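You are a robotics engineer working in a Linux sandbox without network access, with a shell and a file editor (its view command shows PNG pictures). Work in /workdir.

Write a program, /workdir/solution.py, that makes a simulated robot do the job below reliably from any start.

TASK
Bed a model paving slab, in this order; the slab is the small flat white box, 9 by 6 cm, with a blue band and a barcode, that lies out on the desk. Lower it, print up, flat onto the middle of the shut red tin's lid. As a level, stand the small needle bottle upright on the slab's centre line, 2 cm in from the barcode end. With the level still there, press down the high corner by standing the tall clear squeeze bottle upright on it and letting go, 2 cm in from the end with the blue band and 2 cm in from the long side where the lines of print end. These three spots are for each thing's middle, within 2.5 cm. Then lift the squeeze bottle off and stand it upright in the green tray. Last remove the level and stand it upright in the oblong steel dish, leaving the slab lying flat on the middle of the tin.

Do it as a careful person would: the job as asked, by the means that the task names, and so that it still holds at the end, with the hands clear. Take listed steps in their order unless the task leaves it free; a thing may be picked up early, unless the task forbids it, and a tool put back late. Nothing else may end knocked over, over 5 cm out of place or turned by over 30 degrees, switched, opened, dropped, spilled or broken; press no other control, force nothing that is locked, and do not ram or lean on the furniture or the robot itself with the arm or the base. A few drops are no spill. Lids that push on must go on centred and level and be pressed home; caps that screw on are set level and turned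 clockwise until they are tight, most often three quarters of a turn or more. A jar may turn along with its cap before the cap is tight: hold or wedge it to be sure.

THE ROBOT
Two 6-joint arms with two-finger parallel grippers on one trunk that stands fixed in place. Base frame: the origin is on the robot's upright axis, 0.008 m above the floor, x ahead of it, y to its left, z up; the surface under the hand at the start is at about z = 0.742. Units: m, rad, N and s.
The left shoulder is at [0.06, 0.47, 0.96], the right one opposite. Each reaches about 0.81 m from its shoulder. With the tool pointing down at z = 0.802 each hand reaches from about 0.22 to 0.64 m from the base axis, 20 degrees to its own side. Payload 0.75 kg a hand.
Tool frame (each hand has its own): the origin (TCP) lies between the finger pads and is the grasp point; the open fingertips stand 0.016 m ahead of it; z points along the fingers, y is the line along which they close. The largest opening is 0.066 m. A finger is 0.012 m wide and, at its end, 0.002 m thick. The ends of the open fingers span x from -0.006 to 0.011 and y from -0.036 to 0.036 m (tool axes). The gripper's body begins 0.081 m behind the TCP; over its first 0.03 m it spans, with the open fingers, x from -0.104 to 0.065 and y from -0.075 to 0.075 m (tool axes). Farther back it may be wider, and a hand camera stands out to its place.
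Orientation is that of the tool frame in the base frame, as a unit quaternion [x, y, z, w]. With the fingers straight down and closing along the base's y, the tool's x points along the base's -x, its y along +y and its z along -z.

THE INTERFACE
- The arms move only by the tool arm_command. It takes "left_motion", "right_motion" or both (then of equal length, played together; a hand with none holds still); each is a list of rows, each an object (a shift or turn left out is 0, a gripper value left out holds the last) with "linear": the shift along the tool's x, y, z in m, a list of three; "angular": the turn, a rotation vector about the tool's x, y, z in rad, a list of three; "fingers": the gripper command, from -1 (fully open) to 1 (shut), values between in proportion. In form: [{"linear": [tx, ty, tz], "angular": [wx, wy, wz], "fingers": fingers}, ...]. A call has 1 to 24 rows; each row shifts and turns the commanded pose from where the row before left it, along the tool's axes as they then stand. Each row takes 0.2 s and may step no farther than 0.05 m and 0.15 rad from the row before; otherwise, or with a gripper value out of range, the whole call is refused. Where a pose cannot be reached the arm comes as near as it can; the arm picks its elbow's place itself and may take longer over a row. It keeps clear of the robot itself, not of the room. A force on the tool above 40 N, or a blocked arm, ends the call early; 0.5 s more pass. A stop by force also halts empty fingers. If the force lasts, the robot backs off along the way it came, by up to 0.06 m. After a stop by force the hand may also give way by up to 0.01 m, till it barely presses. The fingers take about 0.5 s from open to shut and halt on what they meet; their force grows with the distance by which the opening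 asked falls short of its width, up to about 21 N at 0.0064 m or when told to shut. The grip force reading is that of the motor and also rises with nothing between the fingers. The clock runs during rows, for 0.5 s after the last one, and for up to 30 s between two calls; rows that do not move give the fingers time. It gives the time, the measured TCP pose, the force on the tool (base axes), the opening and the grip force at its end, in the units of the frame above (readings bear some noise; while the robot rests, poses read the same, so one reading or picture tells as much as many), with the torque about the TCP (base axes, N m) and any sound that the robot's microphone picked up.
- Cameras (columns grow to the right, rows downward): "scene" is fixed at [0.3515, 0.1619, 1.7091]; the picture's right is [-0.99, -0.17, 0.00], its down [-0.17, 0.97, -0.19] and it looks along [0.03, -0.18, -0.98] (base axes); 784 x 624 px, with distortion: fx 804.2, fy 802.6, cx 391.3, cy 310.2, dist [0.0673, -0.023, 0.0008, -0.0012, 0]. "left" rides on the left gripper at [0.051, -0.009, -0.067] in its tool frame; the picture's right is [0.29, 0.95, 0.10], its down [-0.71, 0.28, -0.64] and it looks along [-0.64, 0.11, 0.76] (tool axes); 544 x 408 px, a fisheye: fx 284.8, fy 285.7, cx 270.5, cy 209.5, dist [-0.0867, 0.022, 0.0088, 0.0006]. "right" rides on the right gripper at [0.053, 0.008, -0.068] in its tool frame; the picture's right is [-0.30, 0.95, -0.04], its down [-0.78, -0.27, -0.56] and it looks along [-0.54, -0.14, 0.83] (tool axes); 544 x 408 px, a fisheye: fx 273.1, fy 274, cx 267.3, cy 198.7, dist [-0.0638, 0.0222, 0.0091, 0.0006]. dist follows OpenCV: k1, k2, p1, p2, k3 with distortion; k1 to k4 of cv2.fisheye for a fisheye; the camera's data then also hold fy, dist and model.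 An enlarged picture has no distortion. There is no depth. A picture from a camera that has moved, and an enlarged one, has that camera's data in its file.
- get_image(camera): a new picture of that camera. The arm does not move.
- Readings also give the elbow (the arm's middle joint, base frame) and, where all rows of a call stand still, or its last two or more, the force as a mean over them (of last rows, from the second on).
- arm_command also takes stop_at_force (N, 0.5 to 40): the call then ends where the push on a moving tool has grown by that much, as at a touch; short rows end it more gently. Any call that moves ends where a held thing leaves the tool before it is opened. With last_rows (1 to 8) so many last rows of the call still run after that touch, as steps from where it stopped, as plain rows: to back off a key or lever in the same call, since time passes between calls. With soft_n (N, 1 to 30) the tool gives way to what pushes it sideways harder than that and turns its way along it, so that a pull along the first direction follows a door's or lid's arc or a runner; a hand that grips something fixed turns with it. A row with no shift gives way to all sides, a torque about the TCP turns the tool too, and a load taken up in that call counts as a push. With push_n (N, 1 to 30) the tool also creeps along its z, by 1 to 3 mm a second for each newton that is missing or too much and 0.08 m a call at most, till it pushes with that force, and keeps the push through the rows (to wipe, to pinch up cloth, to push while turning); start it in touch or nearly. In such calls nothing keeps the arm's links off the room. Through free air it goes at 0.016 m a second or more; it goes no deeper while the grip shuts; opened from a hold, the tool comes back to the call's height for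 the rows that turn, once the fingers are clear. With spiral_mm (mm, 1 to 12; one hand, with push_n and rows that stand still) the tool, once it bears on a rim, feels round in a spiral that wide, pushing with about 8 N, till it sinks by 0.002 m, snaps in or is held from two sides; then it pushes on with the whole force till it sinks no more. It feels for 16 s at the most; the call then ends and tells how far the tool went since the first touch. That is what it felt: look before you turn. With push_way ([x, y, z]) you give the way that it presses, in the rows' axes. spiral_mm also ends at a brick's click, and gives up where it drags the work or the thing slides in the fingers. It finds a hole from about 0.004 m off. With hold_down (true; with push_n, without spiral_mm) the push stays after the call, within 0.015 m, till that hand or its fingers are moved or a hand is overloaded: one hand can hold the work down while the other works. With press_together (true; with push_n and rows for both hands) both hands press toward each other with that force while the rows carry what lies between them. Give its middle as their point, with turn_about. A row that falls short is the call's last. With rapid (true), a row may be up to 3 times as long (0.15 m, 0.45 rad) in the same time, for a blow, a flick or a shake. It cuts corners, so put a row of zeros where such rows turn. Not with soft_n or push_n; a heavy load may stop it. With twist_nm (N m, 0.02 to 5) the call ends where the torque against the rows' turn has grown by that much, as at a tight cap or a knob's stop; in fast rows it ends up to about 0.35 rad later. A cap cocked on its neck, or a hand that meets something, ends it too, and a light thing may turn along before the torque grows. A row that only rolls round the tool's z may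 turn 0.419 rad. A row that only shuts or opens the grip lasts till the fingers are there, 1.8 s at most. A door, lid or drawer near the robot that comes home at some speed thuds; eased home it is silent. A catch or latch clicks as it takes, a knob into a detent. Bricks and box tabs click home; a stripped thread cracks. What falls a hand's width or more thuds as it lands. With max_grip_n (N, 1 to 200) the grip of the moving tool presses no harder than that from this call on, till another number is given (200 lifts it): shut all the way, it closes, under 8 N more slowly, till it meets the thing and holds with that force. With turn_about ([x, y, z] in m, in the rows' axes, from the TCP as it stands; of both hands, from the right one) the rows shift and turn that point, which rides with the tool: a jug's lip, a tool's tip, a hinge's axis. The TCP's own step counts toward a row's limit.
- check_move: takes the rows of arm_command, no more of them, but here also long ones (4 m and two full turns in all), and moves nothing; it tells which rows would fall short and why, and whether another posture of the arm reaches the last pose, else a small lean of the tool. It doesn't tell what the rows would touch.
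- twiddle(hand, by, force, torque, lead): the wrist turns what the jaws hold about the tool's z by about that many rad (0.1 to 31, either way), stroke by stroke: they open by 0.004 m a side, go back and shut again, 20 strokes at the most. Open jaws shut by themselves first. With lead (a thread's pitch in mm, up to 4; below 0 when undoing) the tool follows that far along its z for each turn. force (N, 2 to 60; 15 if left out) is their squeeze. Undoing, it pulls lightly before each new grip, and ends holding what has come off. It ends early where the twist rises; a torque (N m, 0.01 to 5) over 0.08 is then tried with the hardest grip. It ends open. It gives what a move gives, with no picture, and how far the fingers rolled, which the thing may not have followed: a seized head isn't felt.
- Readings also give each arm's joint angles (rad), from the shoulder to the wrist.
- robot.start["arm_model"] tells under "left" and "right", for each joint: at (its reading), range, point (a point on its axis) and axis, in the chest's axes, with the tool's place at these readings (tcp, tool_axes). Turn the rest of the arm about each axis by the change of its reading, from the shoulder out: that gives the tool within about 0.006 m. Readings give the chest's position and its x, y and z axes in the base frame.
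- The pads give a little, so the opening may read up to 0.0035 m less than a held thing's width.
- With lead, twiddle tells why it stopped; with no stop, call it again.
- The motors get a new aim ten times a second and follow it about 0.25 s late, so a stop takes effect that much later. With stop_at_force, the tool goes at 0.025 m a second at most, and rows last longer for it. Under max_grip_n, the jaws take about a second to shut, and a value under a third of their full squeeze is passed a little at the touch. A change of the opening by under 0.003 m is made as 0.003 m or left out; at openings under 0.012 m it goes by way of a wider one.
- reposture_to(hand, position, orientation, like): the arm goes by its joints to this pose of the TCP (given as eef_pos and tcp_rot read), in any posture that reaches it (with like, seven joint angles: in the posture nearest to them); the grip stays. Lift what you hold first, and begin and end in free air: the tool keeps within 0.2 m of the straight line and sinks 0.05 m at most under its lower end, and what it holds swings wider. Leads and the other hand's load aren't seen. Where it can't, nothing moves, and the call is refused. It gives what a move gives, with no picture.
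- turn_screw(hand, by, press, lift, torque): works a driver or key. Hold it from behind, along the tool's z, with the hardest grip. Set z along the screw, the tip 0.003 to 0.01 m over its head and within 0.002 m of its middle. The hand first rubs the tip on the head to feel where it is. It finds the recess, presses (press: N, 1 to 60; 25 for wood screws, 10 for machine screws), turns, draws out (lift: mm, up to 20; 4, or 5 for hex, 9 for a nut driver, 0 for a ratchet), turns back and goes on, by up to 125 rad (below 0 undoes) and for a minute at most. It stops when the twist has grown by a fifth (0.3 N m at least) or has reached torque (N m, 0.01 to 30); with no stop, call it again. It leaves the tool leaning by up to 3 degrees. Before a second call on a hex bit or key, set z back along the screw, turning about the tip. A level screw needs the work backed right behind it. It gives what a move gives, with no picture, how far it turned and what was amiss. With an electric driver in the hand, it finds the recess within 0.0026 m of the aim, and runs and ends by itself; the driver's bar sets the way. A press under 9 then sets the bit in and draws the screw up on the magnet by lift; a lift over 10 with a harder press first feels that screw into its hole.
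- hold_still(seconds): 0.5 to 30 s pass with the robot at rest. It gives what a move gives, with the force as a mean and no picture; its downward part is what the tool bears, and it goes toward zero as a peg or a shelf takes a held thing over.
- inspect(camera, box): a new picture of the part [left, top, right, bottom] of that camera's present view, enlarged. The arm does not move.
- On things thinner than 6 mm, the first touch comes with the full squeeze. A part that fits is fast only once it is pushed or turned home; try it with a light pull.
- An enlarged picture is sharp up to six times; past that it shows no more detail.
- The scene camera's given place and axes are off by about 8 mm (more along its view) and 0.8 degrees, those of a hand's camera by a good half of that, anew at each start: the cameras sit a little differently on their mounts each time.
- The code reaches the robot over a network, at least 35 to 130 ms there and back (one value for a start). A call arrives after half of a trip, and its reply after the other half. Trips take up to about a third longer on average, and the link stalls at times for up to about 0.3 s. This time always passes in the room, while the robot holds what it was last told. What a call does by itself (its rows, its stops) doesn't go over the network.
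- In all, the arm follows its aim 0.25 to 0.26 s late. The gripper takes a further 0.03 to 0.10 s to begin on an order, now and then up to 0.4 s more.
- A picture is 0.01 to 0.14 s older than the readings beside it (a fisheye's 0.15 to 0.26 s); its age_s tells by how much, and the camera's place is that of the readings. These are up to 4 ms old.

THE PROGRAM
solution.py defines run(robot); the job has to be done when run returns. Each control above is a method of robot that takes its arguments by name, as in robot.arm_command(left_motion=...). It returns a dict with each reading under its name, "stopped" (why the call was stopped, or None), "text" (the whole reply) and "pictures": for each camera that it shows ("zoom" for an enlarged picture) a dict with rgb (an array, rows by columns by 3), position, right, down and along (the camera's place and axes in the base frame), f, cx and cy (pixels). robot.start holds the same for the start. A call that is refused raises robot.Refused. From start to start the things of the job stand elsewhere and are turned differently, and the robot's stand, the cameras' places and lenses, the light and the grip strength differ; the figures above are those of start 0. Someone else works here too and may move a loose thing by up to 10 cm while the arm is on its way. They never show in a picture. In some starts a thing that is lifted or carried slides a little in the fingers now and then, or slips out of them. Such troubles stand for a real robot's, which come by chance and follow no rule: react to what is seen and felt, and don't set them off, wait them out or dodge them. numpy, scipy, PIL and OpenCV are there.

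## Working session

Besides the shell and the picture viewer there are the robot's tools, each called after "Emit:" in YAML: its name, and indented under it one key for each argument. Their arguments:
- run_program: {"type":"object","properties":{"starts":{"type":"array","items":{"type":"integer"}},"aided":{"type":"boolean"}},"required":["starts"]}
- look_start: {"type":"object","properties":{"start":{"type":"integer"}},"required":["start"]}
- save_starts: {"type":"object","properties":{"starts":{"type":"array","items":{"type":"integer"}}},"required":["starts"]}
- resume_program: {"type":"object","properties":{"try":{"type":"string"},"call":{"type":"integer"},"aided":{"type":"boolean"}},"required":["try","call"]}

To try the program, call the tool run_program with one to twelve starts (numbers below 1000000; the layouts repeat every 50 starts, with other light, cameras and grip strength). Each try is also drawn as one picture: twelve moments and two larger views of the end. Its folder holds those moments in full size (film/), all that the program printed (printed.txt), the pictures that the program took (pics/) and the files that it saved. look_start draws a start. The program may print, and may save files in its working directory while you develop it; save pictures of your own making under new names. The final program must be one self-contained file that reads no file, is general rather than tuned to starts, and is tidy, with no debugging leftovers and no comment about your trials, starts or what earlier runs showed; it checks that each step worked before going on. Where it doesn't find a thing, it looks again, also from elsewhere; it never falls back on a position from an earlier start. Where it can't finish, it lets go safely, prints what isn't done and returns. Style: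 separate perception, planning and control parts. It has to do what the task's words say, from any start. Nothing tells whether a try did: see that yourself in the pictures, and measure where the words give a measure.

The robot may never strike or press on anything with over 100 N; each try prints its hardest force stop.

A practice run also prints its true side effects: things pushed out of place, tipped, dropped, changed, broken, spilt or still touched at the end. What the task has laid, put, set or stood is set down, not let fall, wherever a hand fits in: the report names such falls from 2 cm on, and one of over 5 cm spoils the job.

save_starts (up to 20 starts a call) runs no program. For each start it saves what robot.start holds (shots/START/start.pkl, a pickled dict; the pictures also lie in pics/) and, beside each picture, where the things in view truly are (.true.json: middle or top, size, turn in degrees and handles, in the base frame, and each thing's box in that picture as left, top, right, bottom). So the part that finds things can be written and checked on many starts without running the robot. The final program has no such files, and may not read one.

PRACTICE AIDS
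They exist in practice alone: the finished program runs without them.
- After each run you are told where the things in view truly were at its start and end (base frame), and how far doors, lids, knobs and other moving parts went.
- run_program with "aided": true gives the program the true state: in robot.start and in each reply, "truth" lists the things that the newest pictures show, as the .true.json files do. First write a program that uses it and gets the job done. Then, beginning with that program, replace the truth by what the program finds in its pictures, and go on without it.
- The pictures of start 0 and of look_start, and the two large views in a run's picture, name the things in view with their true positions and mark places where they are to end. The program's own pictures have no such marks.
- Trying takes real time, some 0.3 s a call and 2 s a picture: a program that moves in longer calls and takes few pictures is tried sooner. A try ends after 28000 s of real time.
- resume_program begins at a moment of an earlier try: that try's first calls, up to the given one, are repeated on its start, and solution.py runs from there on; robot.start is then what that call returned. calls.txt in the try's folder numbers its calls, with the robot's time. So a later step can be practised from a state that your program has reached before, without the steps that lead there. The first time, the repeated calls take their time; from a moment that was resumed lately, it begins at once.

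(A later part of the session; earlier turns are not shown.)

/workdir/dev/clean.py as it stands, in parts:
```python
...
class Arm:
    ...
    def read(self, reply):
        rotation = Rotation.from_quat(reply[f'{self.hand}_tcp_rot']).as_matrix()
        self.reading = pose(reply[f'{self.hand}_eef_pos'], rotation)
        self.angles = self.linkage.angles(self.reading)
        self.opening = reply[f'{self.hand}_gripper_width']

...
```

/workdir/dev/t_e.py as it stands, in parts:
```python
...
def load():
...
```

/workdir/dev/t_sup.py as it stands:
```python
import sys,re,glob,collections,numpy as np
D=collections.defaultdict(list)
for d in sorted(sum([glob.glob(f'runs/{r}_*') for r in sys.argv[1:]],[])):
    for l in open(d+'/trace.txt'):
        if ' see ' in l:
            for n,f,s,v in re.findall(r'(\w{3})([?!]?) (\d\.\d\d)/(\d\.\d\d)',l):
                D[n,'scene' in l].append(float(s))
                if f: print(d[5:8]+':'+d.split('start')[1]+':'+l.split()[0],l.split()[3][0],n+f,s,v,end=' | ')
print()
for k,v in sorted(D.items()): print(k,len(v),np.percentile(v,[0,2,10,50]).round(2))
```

Emit:
run_program:
  starts: [29,30,31,32,33,34,35,36,38,39]
  aided: true

```text
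start 29: the program ran to its end; ended at 423 s after 205 calls; force stops 0; side effects: none; picture: runs/019_start29/film.png
truly, at the start (base frame, m): boxed charge port middle [0.421, 0.034, 0.759], turned 98.0 degrees; red battery tin middle [0.495, 0.137, 0.769], turned 93.0 degrees; needle bottle middle [0.524, -0.251, 0.775], turned 84.0 degrees; squeeze bottle middle [0.361, 0.202, 0.794], turned 136.0 degrees; green ready tray top [0.616, 0.308, 0.753], turned 85.0 degrees; steel parts dish top [0.396, -0.095, 0.752], turned 89.0 degrees; nozzle cap middle [0.361, 0.202, 0.846], turned 136.0 degrees; steel parts dish middle [0.396, -0.095, 0.757], turned 89.0 degrees; battery tin lid middle [0.497, 0.137, 0.788], turned to -0.0 degrees (shut 0.0, open 100.0); needle cap middle [0.533, -0.228, 0.81], turned 84.0 degrees; black desk speaker middle [0.631, 0.149, 0.785], turned 86.0 degrees; green ready tray middle [0.616, 0.308, 0.761], turned 85.0 degrees; black flex cable middle [0.626, -0.024, 0.767], turned 104.0 degrees; small parts bag middle [0.629, -0.023, 0.766], its own corners [[0.652, -0.064, 0.766], [0.655, 0.016, 0.766], [0.607, 0.018, 0.766], [0.604, -0.062, 0.766]], 100% lying open; large box lid middle [0.686, -0.221, 0.827], turned to 103.9 degrees (shut 0.0, open 104.0); tablet screen middle [0.678, -0.042, 0.763], turned 92.0 degrees
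truly, at the end (base frame, m): boxed charge port middle [0.498, 0.131, 0.797], turned 98.0 degrees; red battery tin middle [0.495, 0.137, 0.769], turned 93.0 degrees; needle bottle middle [0.414, -0.116, 0.776], turned 137.0 degrees; squeeze bottle middle [0.618, 0.308, 0.796], turned 148.0 degrees; green ready tray top [0.616, 0.308, 0.753], turned 85.0 degrees; steel parts dish top [0.396, -0.095, 0.752], turned 89.0 degrees
truly, parts that move: battery tin lid turns from 0 (shut) to 100 (open) degrees: -0 at the start, -0 to -0 on the way, -0 at the end; large box lid turns from 0 (shut) to 104 (open) degrees: 103.9 at the start, 103.9 to 103.9 on the way, 103.9 at the end; small box lid turns from 0 (shut) to 104 (open) degrees: 103.9 at the start, 103.9 to 103.9 on the way, 103.9 at the end
Done.
calls 206 clock 422.4 cpu 44

start 30: the program ran to its end; ended at 354 s after 173 calls; force stops 0; side effects: none; picture: runs/019_start30/film.png
truly, at the start (base frame, m): boxed charge port middle [0.45, -0.089, 0.761], turned 99.0 degrees; red battery tin middle [0.418, 0.045, 0.771], turned -51.0 degrees; needle bottle middle [0.479, -0.169, 0.777], turned 91.0 degrees; squeeze bottle middle [0.495, 0.159, 0.796], turned 18.0 degrees; green ready tray top [0.633, 0.208, 0.755], turned 81.0 degrees; steel parts dish top [0.381, -0.184, 0.755], turned 75.0 degrees; nozzle cap middle [0.495, 0.159, 0.849], turned 18.0 degrees; battery tin lid middle [0.416, 0.044, 0.79], turned to -0.0 degrees (shut 0.0, open 100.0); steel parts dish middle [0.381, -0.184, 0.759], turned 75.0 degrees; needle cap middle [0.485, -0.145, 0.812], turned 91.0 degrees; black desk speaker middle [0.631, 0.029, 0.806], turned 116.0 degrees; black flex cable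 middle [0.612, -0.141, 0.769], turned 98.0 degrees; small parts bag middle [0.616, -0.14, 0.768], its own corners [[0.634, -0.183, 0.768], [0.645, -0.103, 0.768], [0.597, -0.097, 0.768], [0.587, -0.176, 0.768]], 100% lying open; green ready tray middle [0.633, 0.208, 0.763], turned 81.0 degrees; large box lid middle [0.653, -0.342, 0.829], turned to 103.9 degrees (shut 0.0, open 104.0); tablet screen middle [0.663, -0.163, 0.765], turned 86.0 degrees
truly, at the end (base frame, m): boxed charge port middle [0.422, 0.046, 0.799], turned 106.0 degrees; red battery tin middle [0.418, 0.045, 0.771], turned -51.0 degrees; needle bottle middle [0.388, -0.158, 0.779], turned -93.0 degrees; squeeze bottle middle [0.606, 0.21, 0.798], turned 38.0 degrees; green ready tray top [0.633, 0.208, 0.755], turned 81.0 degrees; steel parts dish top [0.381, -0.184, 0.755], turned 75.0 degrees; needle cap middle [0.381, -0.182, 0.814], turned -93.0 degrees
truly, parts that move: battery tin lid turns from 0 (shut) to 100 (open) degrees: -0 at the start, -0 to -0 on the way, -0 at the end; large box lid turns from 0 (shut) to 104 (open) degrees: 103.9 at the start, 103.9 to 103.9 on the way, 103.9 at the end
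Done.
calls 174 clock 353.3 cpu 37

start 31: the program ran to its end; ended at 405 s after 186 calls; force stops 0; side effects: none; picture: runs/019_start31/film.png
truly, at the start (base frame, m): boxed charge port middle [0.546, 0.697, 0.767], turned 131.0 degrees; red battery tin middle [0.439, 0.766, 0.777], turned -61.0 degrees; needle bottle middle [0.65, 0.558, 0.783], turned 139.0 degrees; squeeze bottle middle [0.293, 0.918, 0.802], turned -67.0 degrees; green ready tray top [0.442, 1.038, 0.761], turned 134.0 degrees; steel parts dish top [0.498, 0.593, 0.76], turned 140.0 degrees; steel parts dish middle [0.498, 0.593, 0.765], turned 140.0 degrees; needle cap middle [0.635, 0.579, 0.818], turned 139.0 degrees
truly, at the end (base frame, m): boxed charge port middle [0.446, 0.761, 0.805], turned 130.0 degrees; red battery tin middle [0.439, 0.766, 0.777], turned -61.0 degrees; needle bottle middle [0.519, 0.61, 0.784], turned -124.0 degrees; squeeze bottle middle [0.423, 1.017, 0.804], turned -25.0 degrees; green ready tray top [0.442, 1.038, 0.761], turned 134.0 degrees; steel parts dish top [0.498, 0.593, 0.76], turned 140.0 degrees
truly, parts that move: battery tin lid turns from 0 (shut) to 100 (open) degrees: -0 at the start, -0 to -0 on the way, -0 at the end; large box lid turns from 0 (shut) to 104 (open) degrees: 103.9 at the start, 103.9 to 103.9 on the way, 103.9 at the end; small box lid turns from 0 (shut) to 104 (open) degrees: 103.9 at the start, 103.9 to 103.9 on the way, 103.9 at the end
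Done.
calls 187 clock 404.2 cpu 33

start 32: the program ran to its end; ended at 354 s after 169 calls; force stops 0; side effects: none; picture: runs/019_start32/film.png
truly, at the start (base frame, m): boxed charge port middle [0.45, -0.055, 0.754], turned 98.0 degrees; red battery tin middle [0.441, 0.093, 0.764], turned 51.0 degrees; needle bottle middle [0.402, -0.245, 0.77], turned 86.0 degrees; squeeze bottle middle [0.444, 0.211, 0.789], turned -145.0 degrees; green ready tray top [0.626, 0.243, 0.748], turned 84.0 degrees; steel parts dish top [0.366, -0.141, 0.748], turned 84.0 degrees; nozzle cap middle [0.444, 0.211, 0.842], turned -145.0 degrees; needle cap middle [0.409, -0.221, 0.805], turned 86.0 degrees; battery tin lid middle [0.442, 0.092, 0.783], turned to -0.0 degrees (shut 0.0, open 100.0); steel parts dish middle [0.366, -0.141, 0.752], turned 84.0 degrees; green ready tray middle [0.626, 0.243, 0.756], turned 84.0 degrees; black desk speaker middle [0.634, 0.076, 0.78], turned 78.0 degrees; large box lid middle [0.637, -0.298, 0.822], turned to 103.9 degrees (shut 0.0, open 104.0); black flex cable middle [0.601, -0.096, 0.762], turned 97.0 degrees; small parts bag middle [0.604, -0.095, 0.761], its own corners [[0.622, -0.138, 0.761], [0.634, -0.059, 0.761], [0.587, -0.051, 0.761], [0.575, -0.13, 0.761]], 100% lying open; screen warming plate middle [0.669, 0.444, 0.778], turned 85.0 degrees
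truly, at the end (base frame, m): boxed charge port middle [0.442, 0.098, 0.792], turned 105.0 degrees; red battery tin middle [0.441, 0.093, 0.764], turned 51.0 degrees; needle bottle middle [0.378, -0.164, 0.772], turned 130.0 degrees; squeeze bottle middle [0.627, 0.242, 0.791], turned -148.0 degrees; green ready tray top [0.626, 0.243, 0.748], turned 84.0 degrees; steel parts dish top [0.366, -0.141, 0.748], turned 84.0 degrees; needle cap middle [0.367, -0.141, 0.807], turned 130.0 degrees
truly, parts that move: battery tin lid turns from 0 (shut) to 100 (open) degrees: -0 at the start, -0 to -0 on the way, -0 at the end; large box lid turns from 0 (shut) to 104 (open) degrees: 103.9 at the start, 103.9 to 103.9 on the way, 103.9 at the end; small box lid turns from 0 (shut) to 104 (open) degrees: 103.9 at the start, 103.9 to 103.9 on the way, 103.9 at the end
Done.
calls 170 clock 353.9 cpu 38

start 33: the program ran to its end; ended at 371 s after 171 calls; force stops 0; side effects: none; picture: runs/019_start33/film.png
truly, at the start (base frame, m): boxed charge port middle [0.45, 0.642, 0.766], turned 152.0 degrees; red battery tin middle [0.386, 0.776, 0.776], turned -49.0 degrees; needle bottle middle [0.624, 0.53, 0.782], turned 149.0 degrees; squeeze bottle middle [0.199, 0.802, 0.801], turned 90.0 degrees; green ready tray top [0.38, 0.995, 0.76], turned 136.0 degrees; steel parts dish top [0.527, 0.566, 0.76], turned 146.0 degrees; steel parts dish middle [0.527, 0.566, 0.764], turned 146.0 degrees; needle cap middle [0.606, 0.548, 0.817], turned 149.0 degrees; battery tin lid middle [0.384, 0.774, 0.795], turned to -0.0 degrees (shut 0.0, open 100.0); nozzle cap middle [0.199, 0.802, 0.854], turned 90.0 degrees
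truly, at the end (base frame, m): boxed charge port middle [0.392, 0.775, 0.804], turned 151.0 degrees; red battery tin middle [0.386, 0.776, 0.776], turned -49.0 degrees; needle bottle middle [0.551, 0.576, 0.784], turned -140.0 degrees; squeeze bottle middle [0.382, 0.995, 0.803], turned 74.0 degrees; green ready tray top [0.38, 0.995, 0.76], turned 136.0 degrees; steel parts dish top [0.527, 0.566, 0.76], turned 146.0 degrees
truly, parts that move: battery tin lid turns from 0 (shut) to 100 (open) degrees: -0 at the start, -0 to -0 on the way, -0 at the end; large box lid turns from 0 (shut) to 104 (open) degrees: 103.9 at the start, 103.9 to 103.9 on the way, 103.9 at the end; small box lid turns from 0 (shut) to 104 (open) degrees: 103.9 at the start, 103.9 to 103.9 on the way, 103.9 at the end; warming plate dial turns from 0 (shut) to 270 (open) degrees: 0 at the start, 0 to 0 on the way, 0 at the end
Done.
calls 172 clock 370.0 cpu 33

start 34: the program ran to its end; ended at 346 s after 167 calls; force stops 0; side effects: none; picture: runs/019_start34/film.png
truly, at the start (base frame, m): boxed charge port middle [0.509, -0.024, 0.761], turned 72.0 degrees; red battery tin middle [0.401, 0.08, 0.771], turned 99.0 degrees; needle bottle middle [0.429, -0.248, 0.777], turned 81.0 degrees; squeeze bottle middle [0.358, 0.21, 0.796], turned -127.0 degrees; green ready tray top [0.614, 0.281, 0.755], turned 86.0 degrees; steel parts dish top [0.362, -0.112, 0.755], turned 106.0 degrees; nozzle cap middle [0.358, 0.21, 0.849], turned -127.0 degrees; battery tin lid middle [0.404, 0.08, 0.79], turned to -0.0 degrees (shut 0.0, open 100.0); black desk speaker middle [0.631, 0.114, 0.785], turned 135.0 degrees; green ready tray middle [0.614, 0.281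, 0.763], turned 86.0 degrees; steel parts dish middle [0.362, -0.112, 0.759], turned 106.0 degrees; needle cap middle [0.439, -0.225, 0.812], turned 81.0 degrees; black flex cable middle [0.613, -0.057, 0.77], turned 101.0 degrees; small parts bag middle [0.616, -0.056, 0.769], its own corners [[0.637, -0.098, 0.768], [0.644, -0.018, 0.768], [0.596, -0.014, 0.768], [0.589, -0.094, 0.768]], 100% lying open; glass solvent dish middle [0.745, 0.173, 0.765], turned 99.0 degrees; tablet screen middle [0.664, -0.077, 0.766], turned 89.0 degrees
truly, at the end (base frame, m): boxed charge port middle [0.405, 0.081, 0.799], turned 71.0 degrees; red battery tin middle [0.402, 0.08, 0.771], turned 99.0 degrees; needle bottle middle [0.386, -0.116, 0.779], turned -173.0 degrees; squeeze bottle middle [0.619, 0.279, 0.798], turned -94.0 degrees; green ready tray top [0.614, 0.281, 0.755], turned 86.0 degrees; steel parts dish top [0.362, -0.112, 0.755], turned 106.0 degrees
truly, parts that move: battery tin lid turns from 0 (shut) to 100 (open) degrees: -0 at the start, -0 to -0 on the way, -0 at the end; large box lid turns from 0 (shut) to 104 (open) degrees: 103.9 at the start, 103.9 to 103.9 on the way, 103.9 at the end; small box lid turns from 0 (shut) to 104 (open) degrees: 103.9 at the start, 103.9 to 103.9 on the way, 103.9 at the end
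Done.
calls 168 clock 344.8 cpu 36

start 35: the program ran to its end; ended at 349 s after 170 calls; force stops 0; side effects: none; picture: runs/019_start35/film.png
truly, at the start (base frame, m): boxed charge port middle [0.483, -0.073, 0.757], turned 76.0 degrees; red battery tin middle [0.372, 0.077, 0.767], turned -34.0 degrees; needle bottle middle [0.379, -0.264, 0.773], turned 78.0 degrees; squeeze bottle middle [0.335, 0.191, 0.792], turned 65.0 degrees; green ready tray top [0.568, 0.274, 0.751], turned 97.0 degrees; steel parts dish top [0.367, -0.15, 0.751], turned 106.0 degrees; nozzle cap middle [0.335, 0.191, 0.845], turned 65.0 degrees; needle cap middle [0.39, -0.241, 0.808], turned 78.0 degrees; battery tin lid middle [0.37, 0.075, 0.786], turned to -0.0 degrees (shut 0.0, open 100.0); steel parts dish middle [0.367, -0.15, 0.755], turned 106.0 degrees; black flex cable middle [0.598, -0.063, 0.765], turned 106.0 degrees; small parts bag middle [0.602, -0.061, 0.764], its own corners [[0.626, -0.101, 0.764], [0.625, -0.021, 0.764], [0.577, -0.021, 0.764], [0.578, -0.101, 0.764]], 100% lying open; black desk speaker middle [0.597, 0.113, 0.78], turned 125.0 degrees; large box lid middle [0.666, -0.256, 0.825], turned to 103.9 degrees (shut 0.0, open 104.0)
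truly, at the end (base frame, m): boxed charge port middle [0.372, 0.078, 0.795], turned 93.0 degrees; red battery tin middle [0.372, 0.077, 0.767], turned -34.0 degrees; needle bottle middle [0.378, -0.17, 0.775], turned 129.0 degrees; squeeze bottle middle [0.569, 0.276, 0.794], turned 81.0 degrees; steel parts dish top [0.367, -0.15, 0.751], turned 106.0 degrees; needle cap middle [0.367, -0.147, 0.81], turned 129.0 degrees
truly, parts that move: battery tin lid turns from 0 (shut) to 100 (open) degrees: -0 at the start, -0 to -0 on the way, -0 at the end; large box lid turns from 0 (shut) to 104 (open) degrees: 103.9 at the start, 103.9 to 103.9 on the way, 103.9 at the end; small box lid turns from 0 (shut) to 104 (open) degrees: 103.9 at the start, 103.9 to 103.9 on the way, 103.9 at the end
Done.
calls 171 clock 347.9 cpu 36

start 36: the program ran to its end; ended at 396 s after 196 calls; force stops 0; side effects: none; picture: runs/019_start36/film.png
truly, at the start (base frame, m): boxed charge port middle [0.453, -0.016, 0.765], turned 92.0 degrees; red battery tin middle [0.418, 0.126, 0.775], turned -83.0 degrees; needle bottle middle [0.547, -0.161, 0.781], turned 83.0 degrees; squeeze bottle middle [0.351, 0.326, 0.8], turned -178.0 degrees; green ready tray top [0.617, 0.295, 0.759], turned 114.0 degrees; steel parts dish top [0.406, -0.123, 0.758], turned 100.0 degrees; nozzle cap middle [0.351, 0.326, 0.852], turned -178.0 degrees; battery tin lid middle [0.416, 0.126, 0.794], turned to -0.0 degrees (shut 0.0, open 100.0); steel parts dish middle [0.406, -0.123, 0.763], turned 100.0 degrees; needle cap middle [0.556, -0.137, 0.816], turned 83.0 degrees; green ready tray middle [0.617, 0.295, 0.767], turned 114.0 degrees; black desk speaker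 middle [0.63, 0.136, 0.788], turned 131.0 degrees; black flex cable middle [0.64, -0.038, 0.773], turned 107.0 degrees; small parts bag middle [0.643, -0.036, 0.772], its own corners [[0.668, -0.076, 0.772], [0.666, 0.004, 0.772], [0.618, 0.003, 0.772], [0.62, -0.077, 0.771]], 100% lying open; screen warming plate middle [0.613, 0.505, 0.789], turned 95.0 degrees; glass solvent dish middle [0.733, 0.21, 0.769], turned 138.0 degrees
truly, at the end (base frame, m): boxed charge port middle [0.423, 0.126, 0.803], turned 92.0 degrees; red battery tin middle [0.418, 0.126, 0.775], turned -83.0 degrees; needle bottle middle [0.429, -0.113, 0.782], turned -139.0 degrees; squeeze bottle middle [0.618, 0.295, 0.802], turned -177.0 degrees; steel parts dish top [0.406, -0.123, 0.758], turned 100.0 degrees
truly, parts that move: battery tin lid turns from 0 (shut) to 100 (open) degrees: -0 at the start, -0 to -0 on the way, -0 at the end; large box lid turns from 0 (shut) to 104 (open) degrees: 103.9 at the start, 103.9 to 103.9 on the way, 103.9 at the end; small box lid turns from 0 (shut) to 104 (open) degrees: 103.9 at the start, 103.9 to 103.9 on the way, 103.9 at the end
Done.
calls 197 clock 395.8 cpu 44

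start 38: the program ran to its end; ended at 337 s after 174 calls; force stops 0; side effects: none; picture: runs/019_start38/film.png
truly, at the start (base frame, m): boxed charge port middle [0.508, 0.129, 0.749], turned 93.0 degrees; red battery tin middle [0.333, 0.099, 0.759], turned -84.0 degrees; needle bottle middle [0.469, -0.011, 0.765], turned 79.0 degrees; squeeze bottle middle [0.372, 0.263, 0.784], turned -67.0 degrees; green ready tray top [0.58, 0.329, 0.743], turned 97.0 degrees; steel parts dish top [0.396, -0.085, 0.743], turned 79.0 degrees; nozzle cap middle [0.372, 0.263, 0.837], turned -67.0 degrees; needle cap middle [0.48, 0.012, 0.8], turned 79.0 degrees; battery tin lid middle [0.331, 0.099, 0.778], turned to -0.0 degrees (shut 0.0, open 100.0); steel parts dish middle [0.396, -0.085, 0.747], turned 79.0 degrees; green ready tray middle [0.58, 0.329, 0.751], turned 97.0 degrees; black desk speaker middle [0.609, 0.171, 0.773], turned 100.0 degrees; black flex cable middle [0.622, -0.008, 0.757], turned 108.0 degrees; small parts bag middle [0.625, -0.007, 0.756], its own corners [[0.651, -0.045, 0.756], [0.647, 0.034, 0.756], [0.599, 0.032, 0.756], [0.603, -0.048, 0.756]], 100% lying open; screen warming plate middle [0.58, 0.534, 0.773], turned 97.0 degrees; tablet screen middle [0.675, -0.021, 0.753], turned 96.0 degrees
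truly, at the end (base frame, m): boxed charge port middle [0.333, 0.094, 0.787], turned 100.0 degrees; red battery tin middle [0.333, 0.099, 0.759], turned -84.0 degrees; needle bottle middle [0.412, -0.108, 0.767], turned 141.0 degrees; squeeze bottle middle [0.584, 0.325, 0.786], turned -67.0 degrees; steel parts dish top [0.396, -0.085, 0.743], turned 79.0 degrees; battery tin lid middle [0.331, 0.098, 0.778], turned to -0.0 degrees (shut 0.0, open 100.0)
truly, parts that move: battery tin lid turns from 0 (shut) to 100 (open) degrees: -0 at the start, -0 to -0 on the way, -0 at the end; large box lid turns from 0 (shut) to 104 (open) degrees: 103.9 at the start, 103.9 to 103.9 on the way, 103.9 at the end; warming plate dial turns from 0 (shut) to 270 (open) degrees: 0 at the start, 0 to 0 on the way, 0 at the end
Done.
calls 175 clock 336.8 cpu 35

start 39: the program ran to its end; ended at 410 s after 197 calls; force stops 0; side effects: none; picture: runs/019_start39/film.png
truly, at the start (base frame, m): boxed charge port middle [0.379, -0.023, 0.758], turned 95.0 degrees; red battery tin middle [0.42, 0.095, 0.768], turned 4.0 degrees; needle bottle middle [0.483, -0.099, 0.774], turned 111.0 degrees; squeeze bottle middle [0.29, 0.262, 0.793], turned 139.0 degrees; green ready tray top [0.551, 0.305, 0.752], turned 111.0 degrees; steel parts dish top [0.361, -0.119, 0.752], turned 85.0 degrees; nozzle cap middle [0.29, 0.262, 0.846], turned 139.0 degrees; battery tin lid middle [0.42, 0.092, 0.787], turned to -0.0 degrees (shut 0.0, open 100.0); steel parts dish middle [0.361, -0.119, 0.756], turned 85.0 degrees; needle cap middle [0.48, -0.074, 0.809], turned 111.0 degrees; black desk speaker middle [0.579, 0.149, 0.781], turned 116.0 degrees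; green ready tray middle [0.551, 0.305, 0.76], turned 111.0 degrees; black flex cable middle [0.595, -0.027, 0.767], turned 109.0 degrees; small parts bag middle [0.598, -0.025, 0.765], its own corners [[0.624, -0.064, 0.765], [0.62, 0.016, 0.765], [0.572, 0.014, 0.765], [0.576, -0.066, 0.765]], 100% lying open
truly, at the end (base frame, m): boxed charge port middle [0.423, 0.091, 0.796], turned 96.0 degrees; red battery tin middle [0.421, 0.094, 0.768], turned 5.0 degrees; needle bottle middle [0.383, -0.13, 0.776], turned 174.0 degrees; squeeze bottle middle [0.55, 0.301, 0.795], turned 152.0 degrees; steel parts dish top [0.361, -0.119, 0.752], turned 85.0 degrees; needle cap middle [0.359, -0.121, 0.811], turned 174.0 degrees
truly, parts that move: battery tin lid turns from 0 (shut) to 100 (open) degrees: -0 at the start, -0 to -0 on the way, -0 at the end; large box lid turns from 0 (shut) to 104 (open) degrees: 103.9 at the start, 103.9 to 103.9 on the way, 103.9 at the end
Trouble: the slab has moved.
Done.
calls 198 clock 408.8 cpu 41
```

```bash
cd /workdir && cat > dev/t_steps.py <<'E'
import pickle,sys,glob,numpy as np
np.set_printoptions(precision=0,suppress=True,linewidth=170)
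def rel(a,b):
    y=np.radians(b['yaw']); d=np.subtract(a['centre'],b['centre'])*1000
    return np.array([np.cos(y)*d[0]+np.sin(y)*d[1],-np.sin(y)*d[0]+np.cos(y)*d[1],d[2]])
for d in sorted(sum([glob.glob(f'runs/{int(a):03d}_*') for a in sys.argv[1:]],[])):
    try: L=pickle.load(open(d+'/log.pkl','rb'))
    except Exception: continue
    T={}; out=None; tilt={}
    for i,(n,k,r) in enumerate(L):
        for t in r.get('truth') or []:
            if 'centre' in t: T[t['name']]=t; tilt[t['name']]=max(tilt.get(t['name'],0),t.get('tilt',0))
        if n in('get_image','inspect') and k.get('camera')=='scene' and all(x in T for x in ('needle cap','nozzle cap','boxed charge port')):
            s=T['boxed charge port']; a=rel(T['needle cap'],s); b=rel(T['nozzle cap'],s)
            if np.hypot(*b[:2])<60 and b[2]>95: out=(rel(s,T['red battery tin'])[:2],a[:2]-[0,-25],b[:2]-[10,25])
    ev=[l.split(None,2)[2][:60].strip() for l in open(d+'/trace.txt') if 'TROUBLE' in l or 'SOUND' in l or 'STOPPED' in l]
    print(d[5:].ljust(13),'slab/level/press off',*(out or ['NONE']),'picks',open(d+'/trace.txt').read().count('PICK'),'maxtilt',[tilt.get(x) for x in ('boxed charge port','needle cap','nozzle cap')],ev)
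    del L
E
OMP_NUM_THREADS=1 python dev/t_steps.py 19; OMP_NUM_THREADS=1 python dev/t_sup.py 19 | tail -25; df -h /workdir | tail -1
```

```text
019_start29   slab/level/press off [-6. -3.] [ 0. -1.] [ 2. -0.] picks 6 maxtilt [1, 1, 0] []
019_start30   slab/level/press off [2. 4.] [ 1. -1.] [1. 2.] picks 5 maxtilt [1, 19, 1] []
019_start31   slab/level/press off [8. 4.] [-2.  2.] [-2.  1.] picks 5 maxtilt [1, 4, 2] []
019_start32   slab/level/press off [5. 2.] [ 1. -1.] [ 2. -1.] picks 5 maxtilt [1, 29, 0] []
019_start33   slab/level/press off [5. 4.] [-2. -1.] [-2. -1.] picks 5 maxtilt [1, 1, 1] []
019_start34   slab/level/press off [ 1. -3.] [-0.  2.] [-1.  1.] picks 5 maxtilt [1, 18, 1] []
019_start35   slab/level/press off [-1.  1.] [-0. -2.] [0. 1.] picks 5 maxtilt [0, 16, 0] []
019_start36   slab/level/press off [1. 5.] [-1. -1.] [-1. -0.] picks 6 maxtilt [1, 9, 1] []
019_start38   slab/level/press off [ 5. -1.] [ 2. -1.] [-1.  1.] picks 5 maxtilt [1, 2, 1] []
019_start39   slab/level/press off [ 2. -3.] [-2.  1.] [-0.  1.] picks 6 maxtilt [1, 23, 1] ['TROUBLE the slab has moved']

/dev/vda        252G  8.3G   73G  11% /
```

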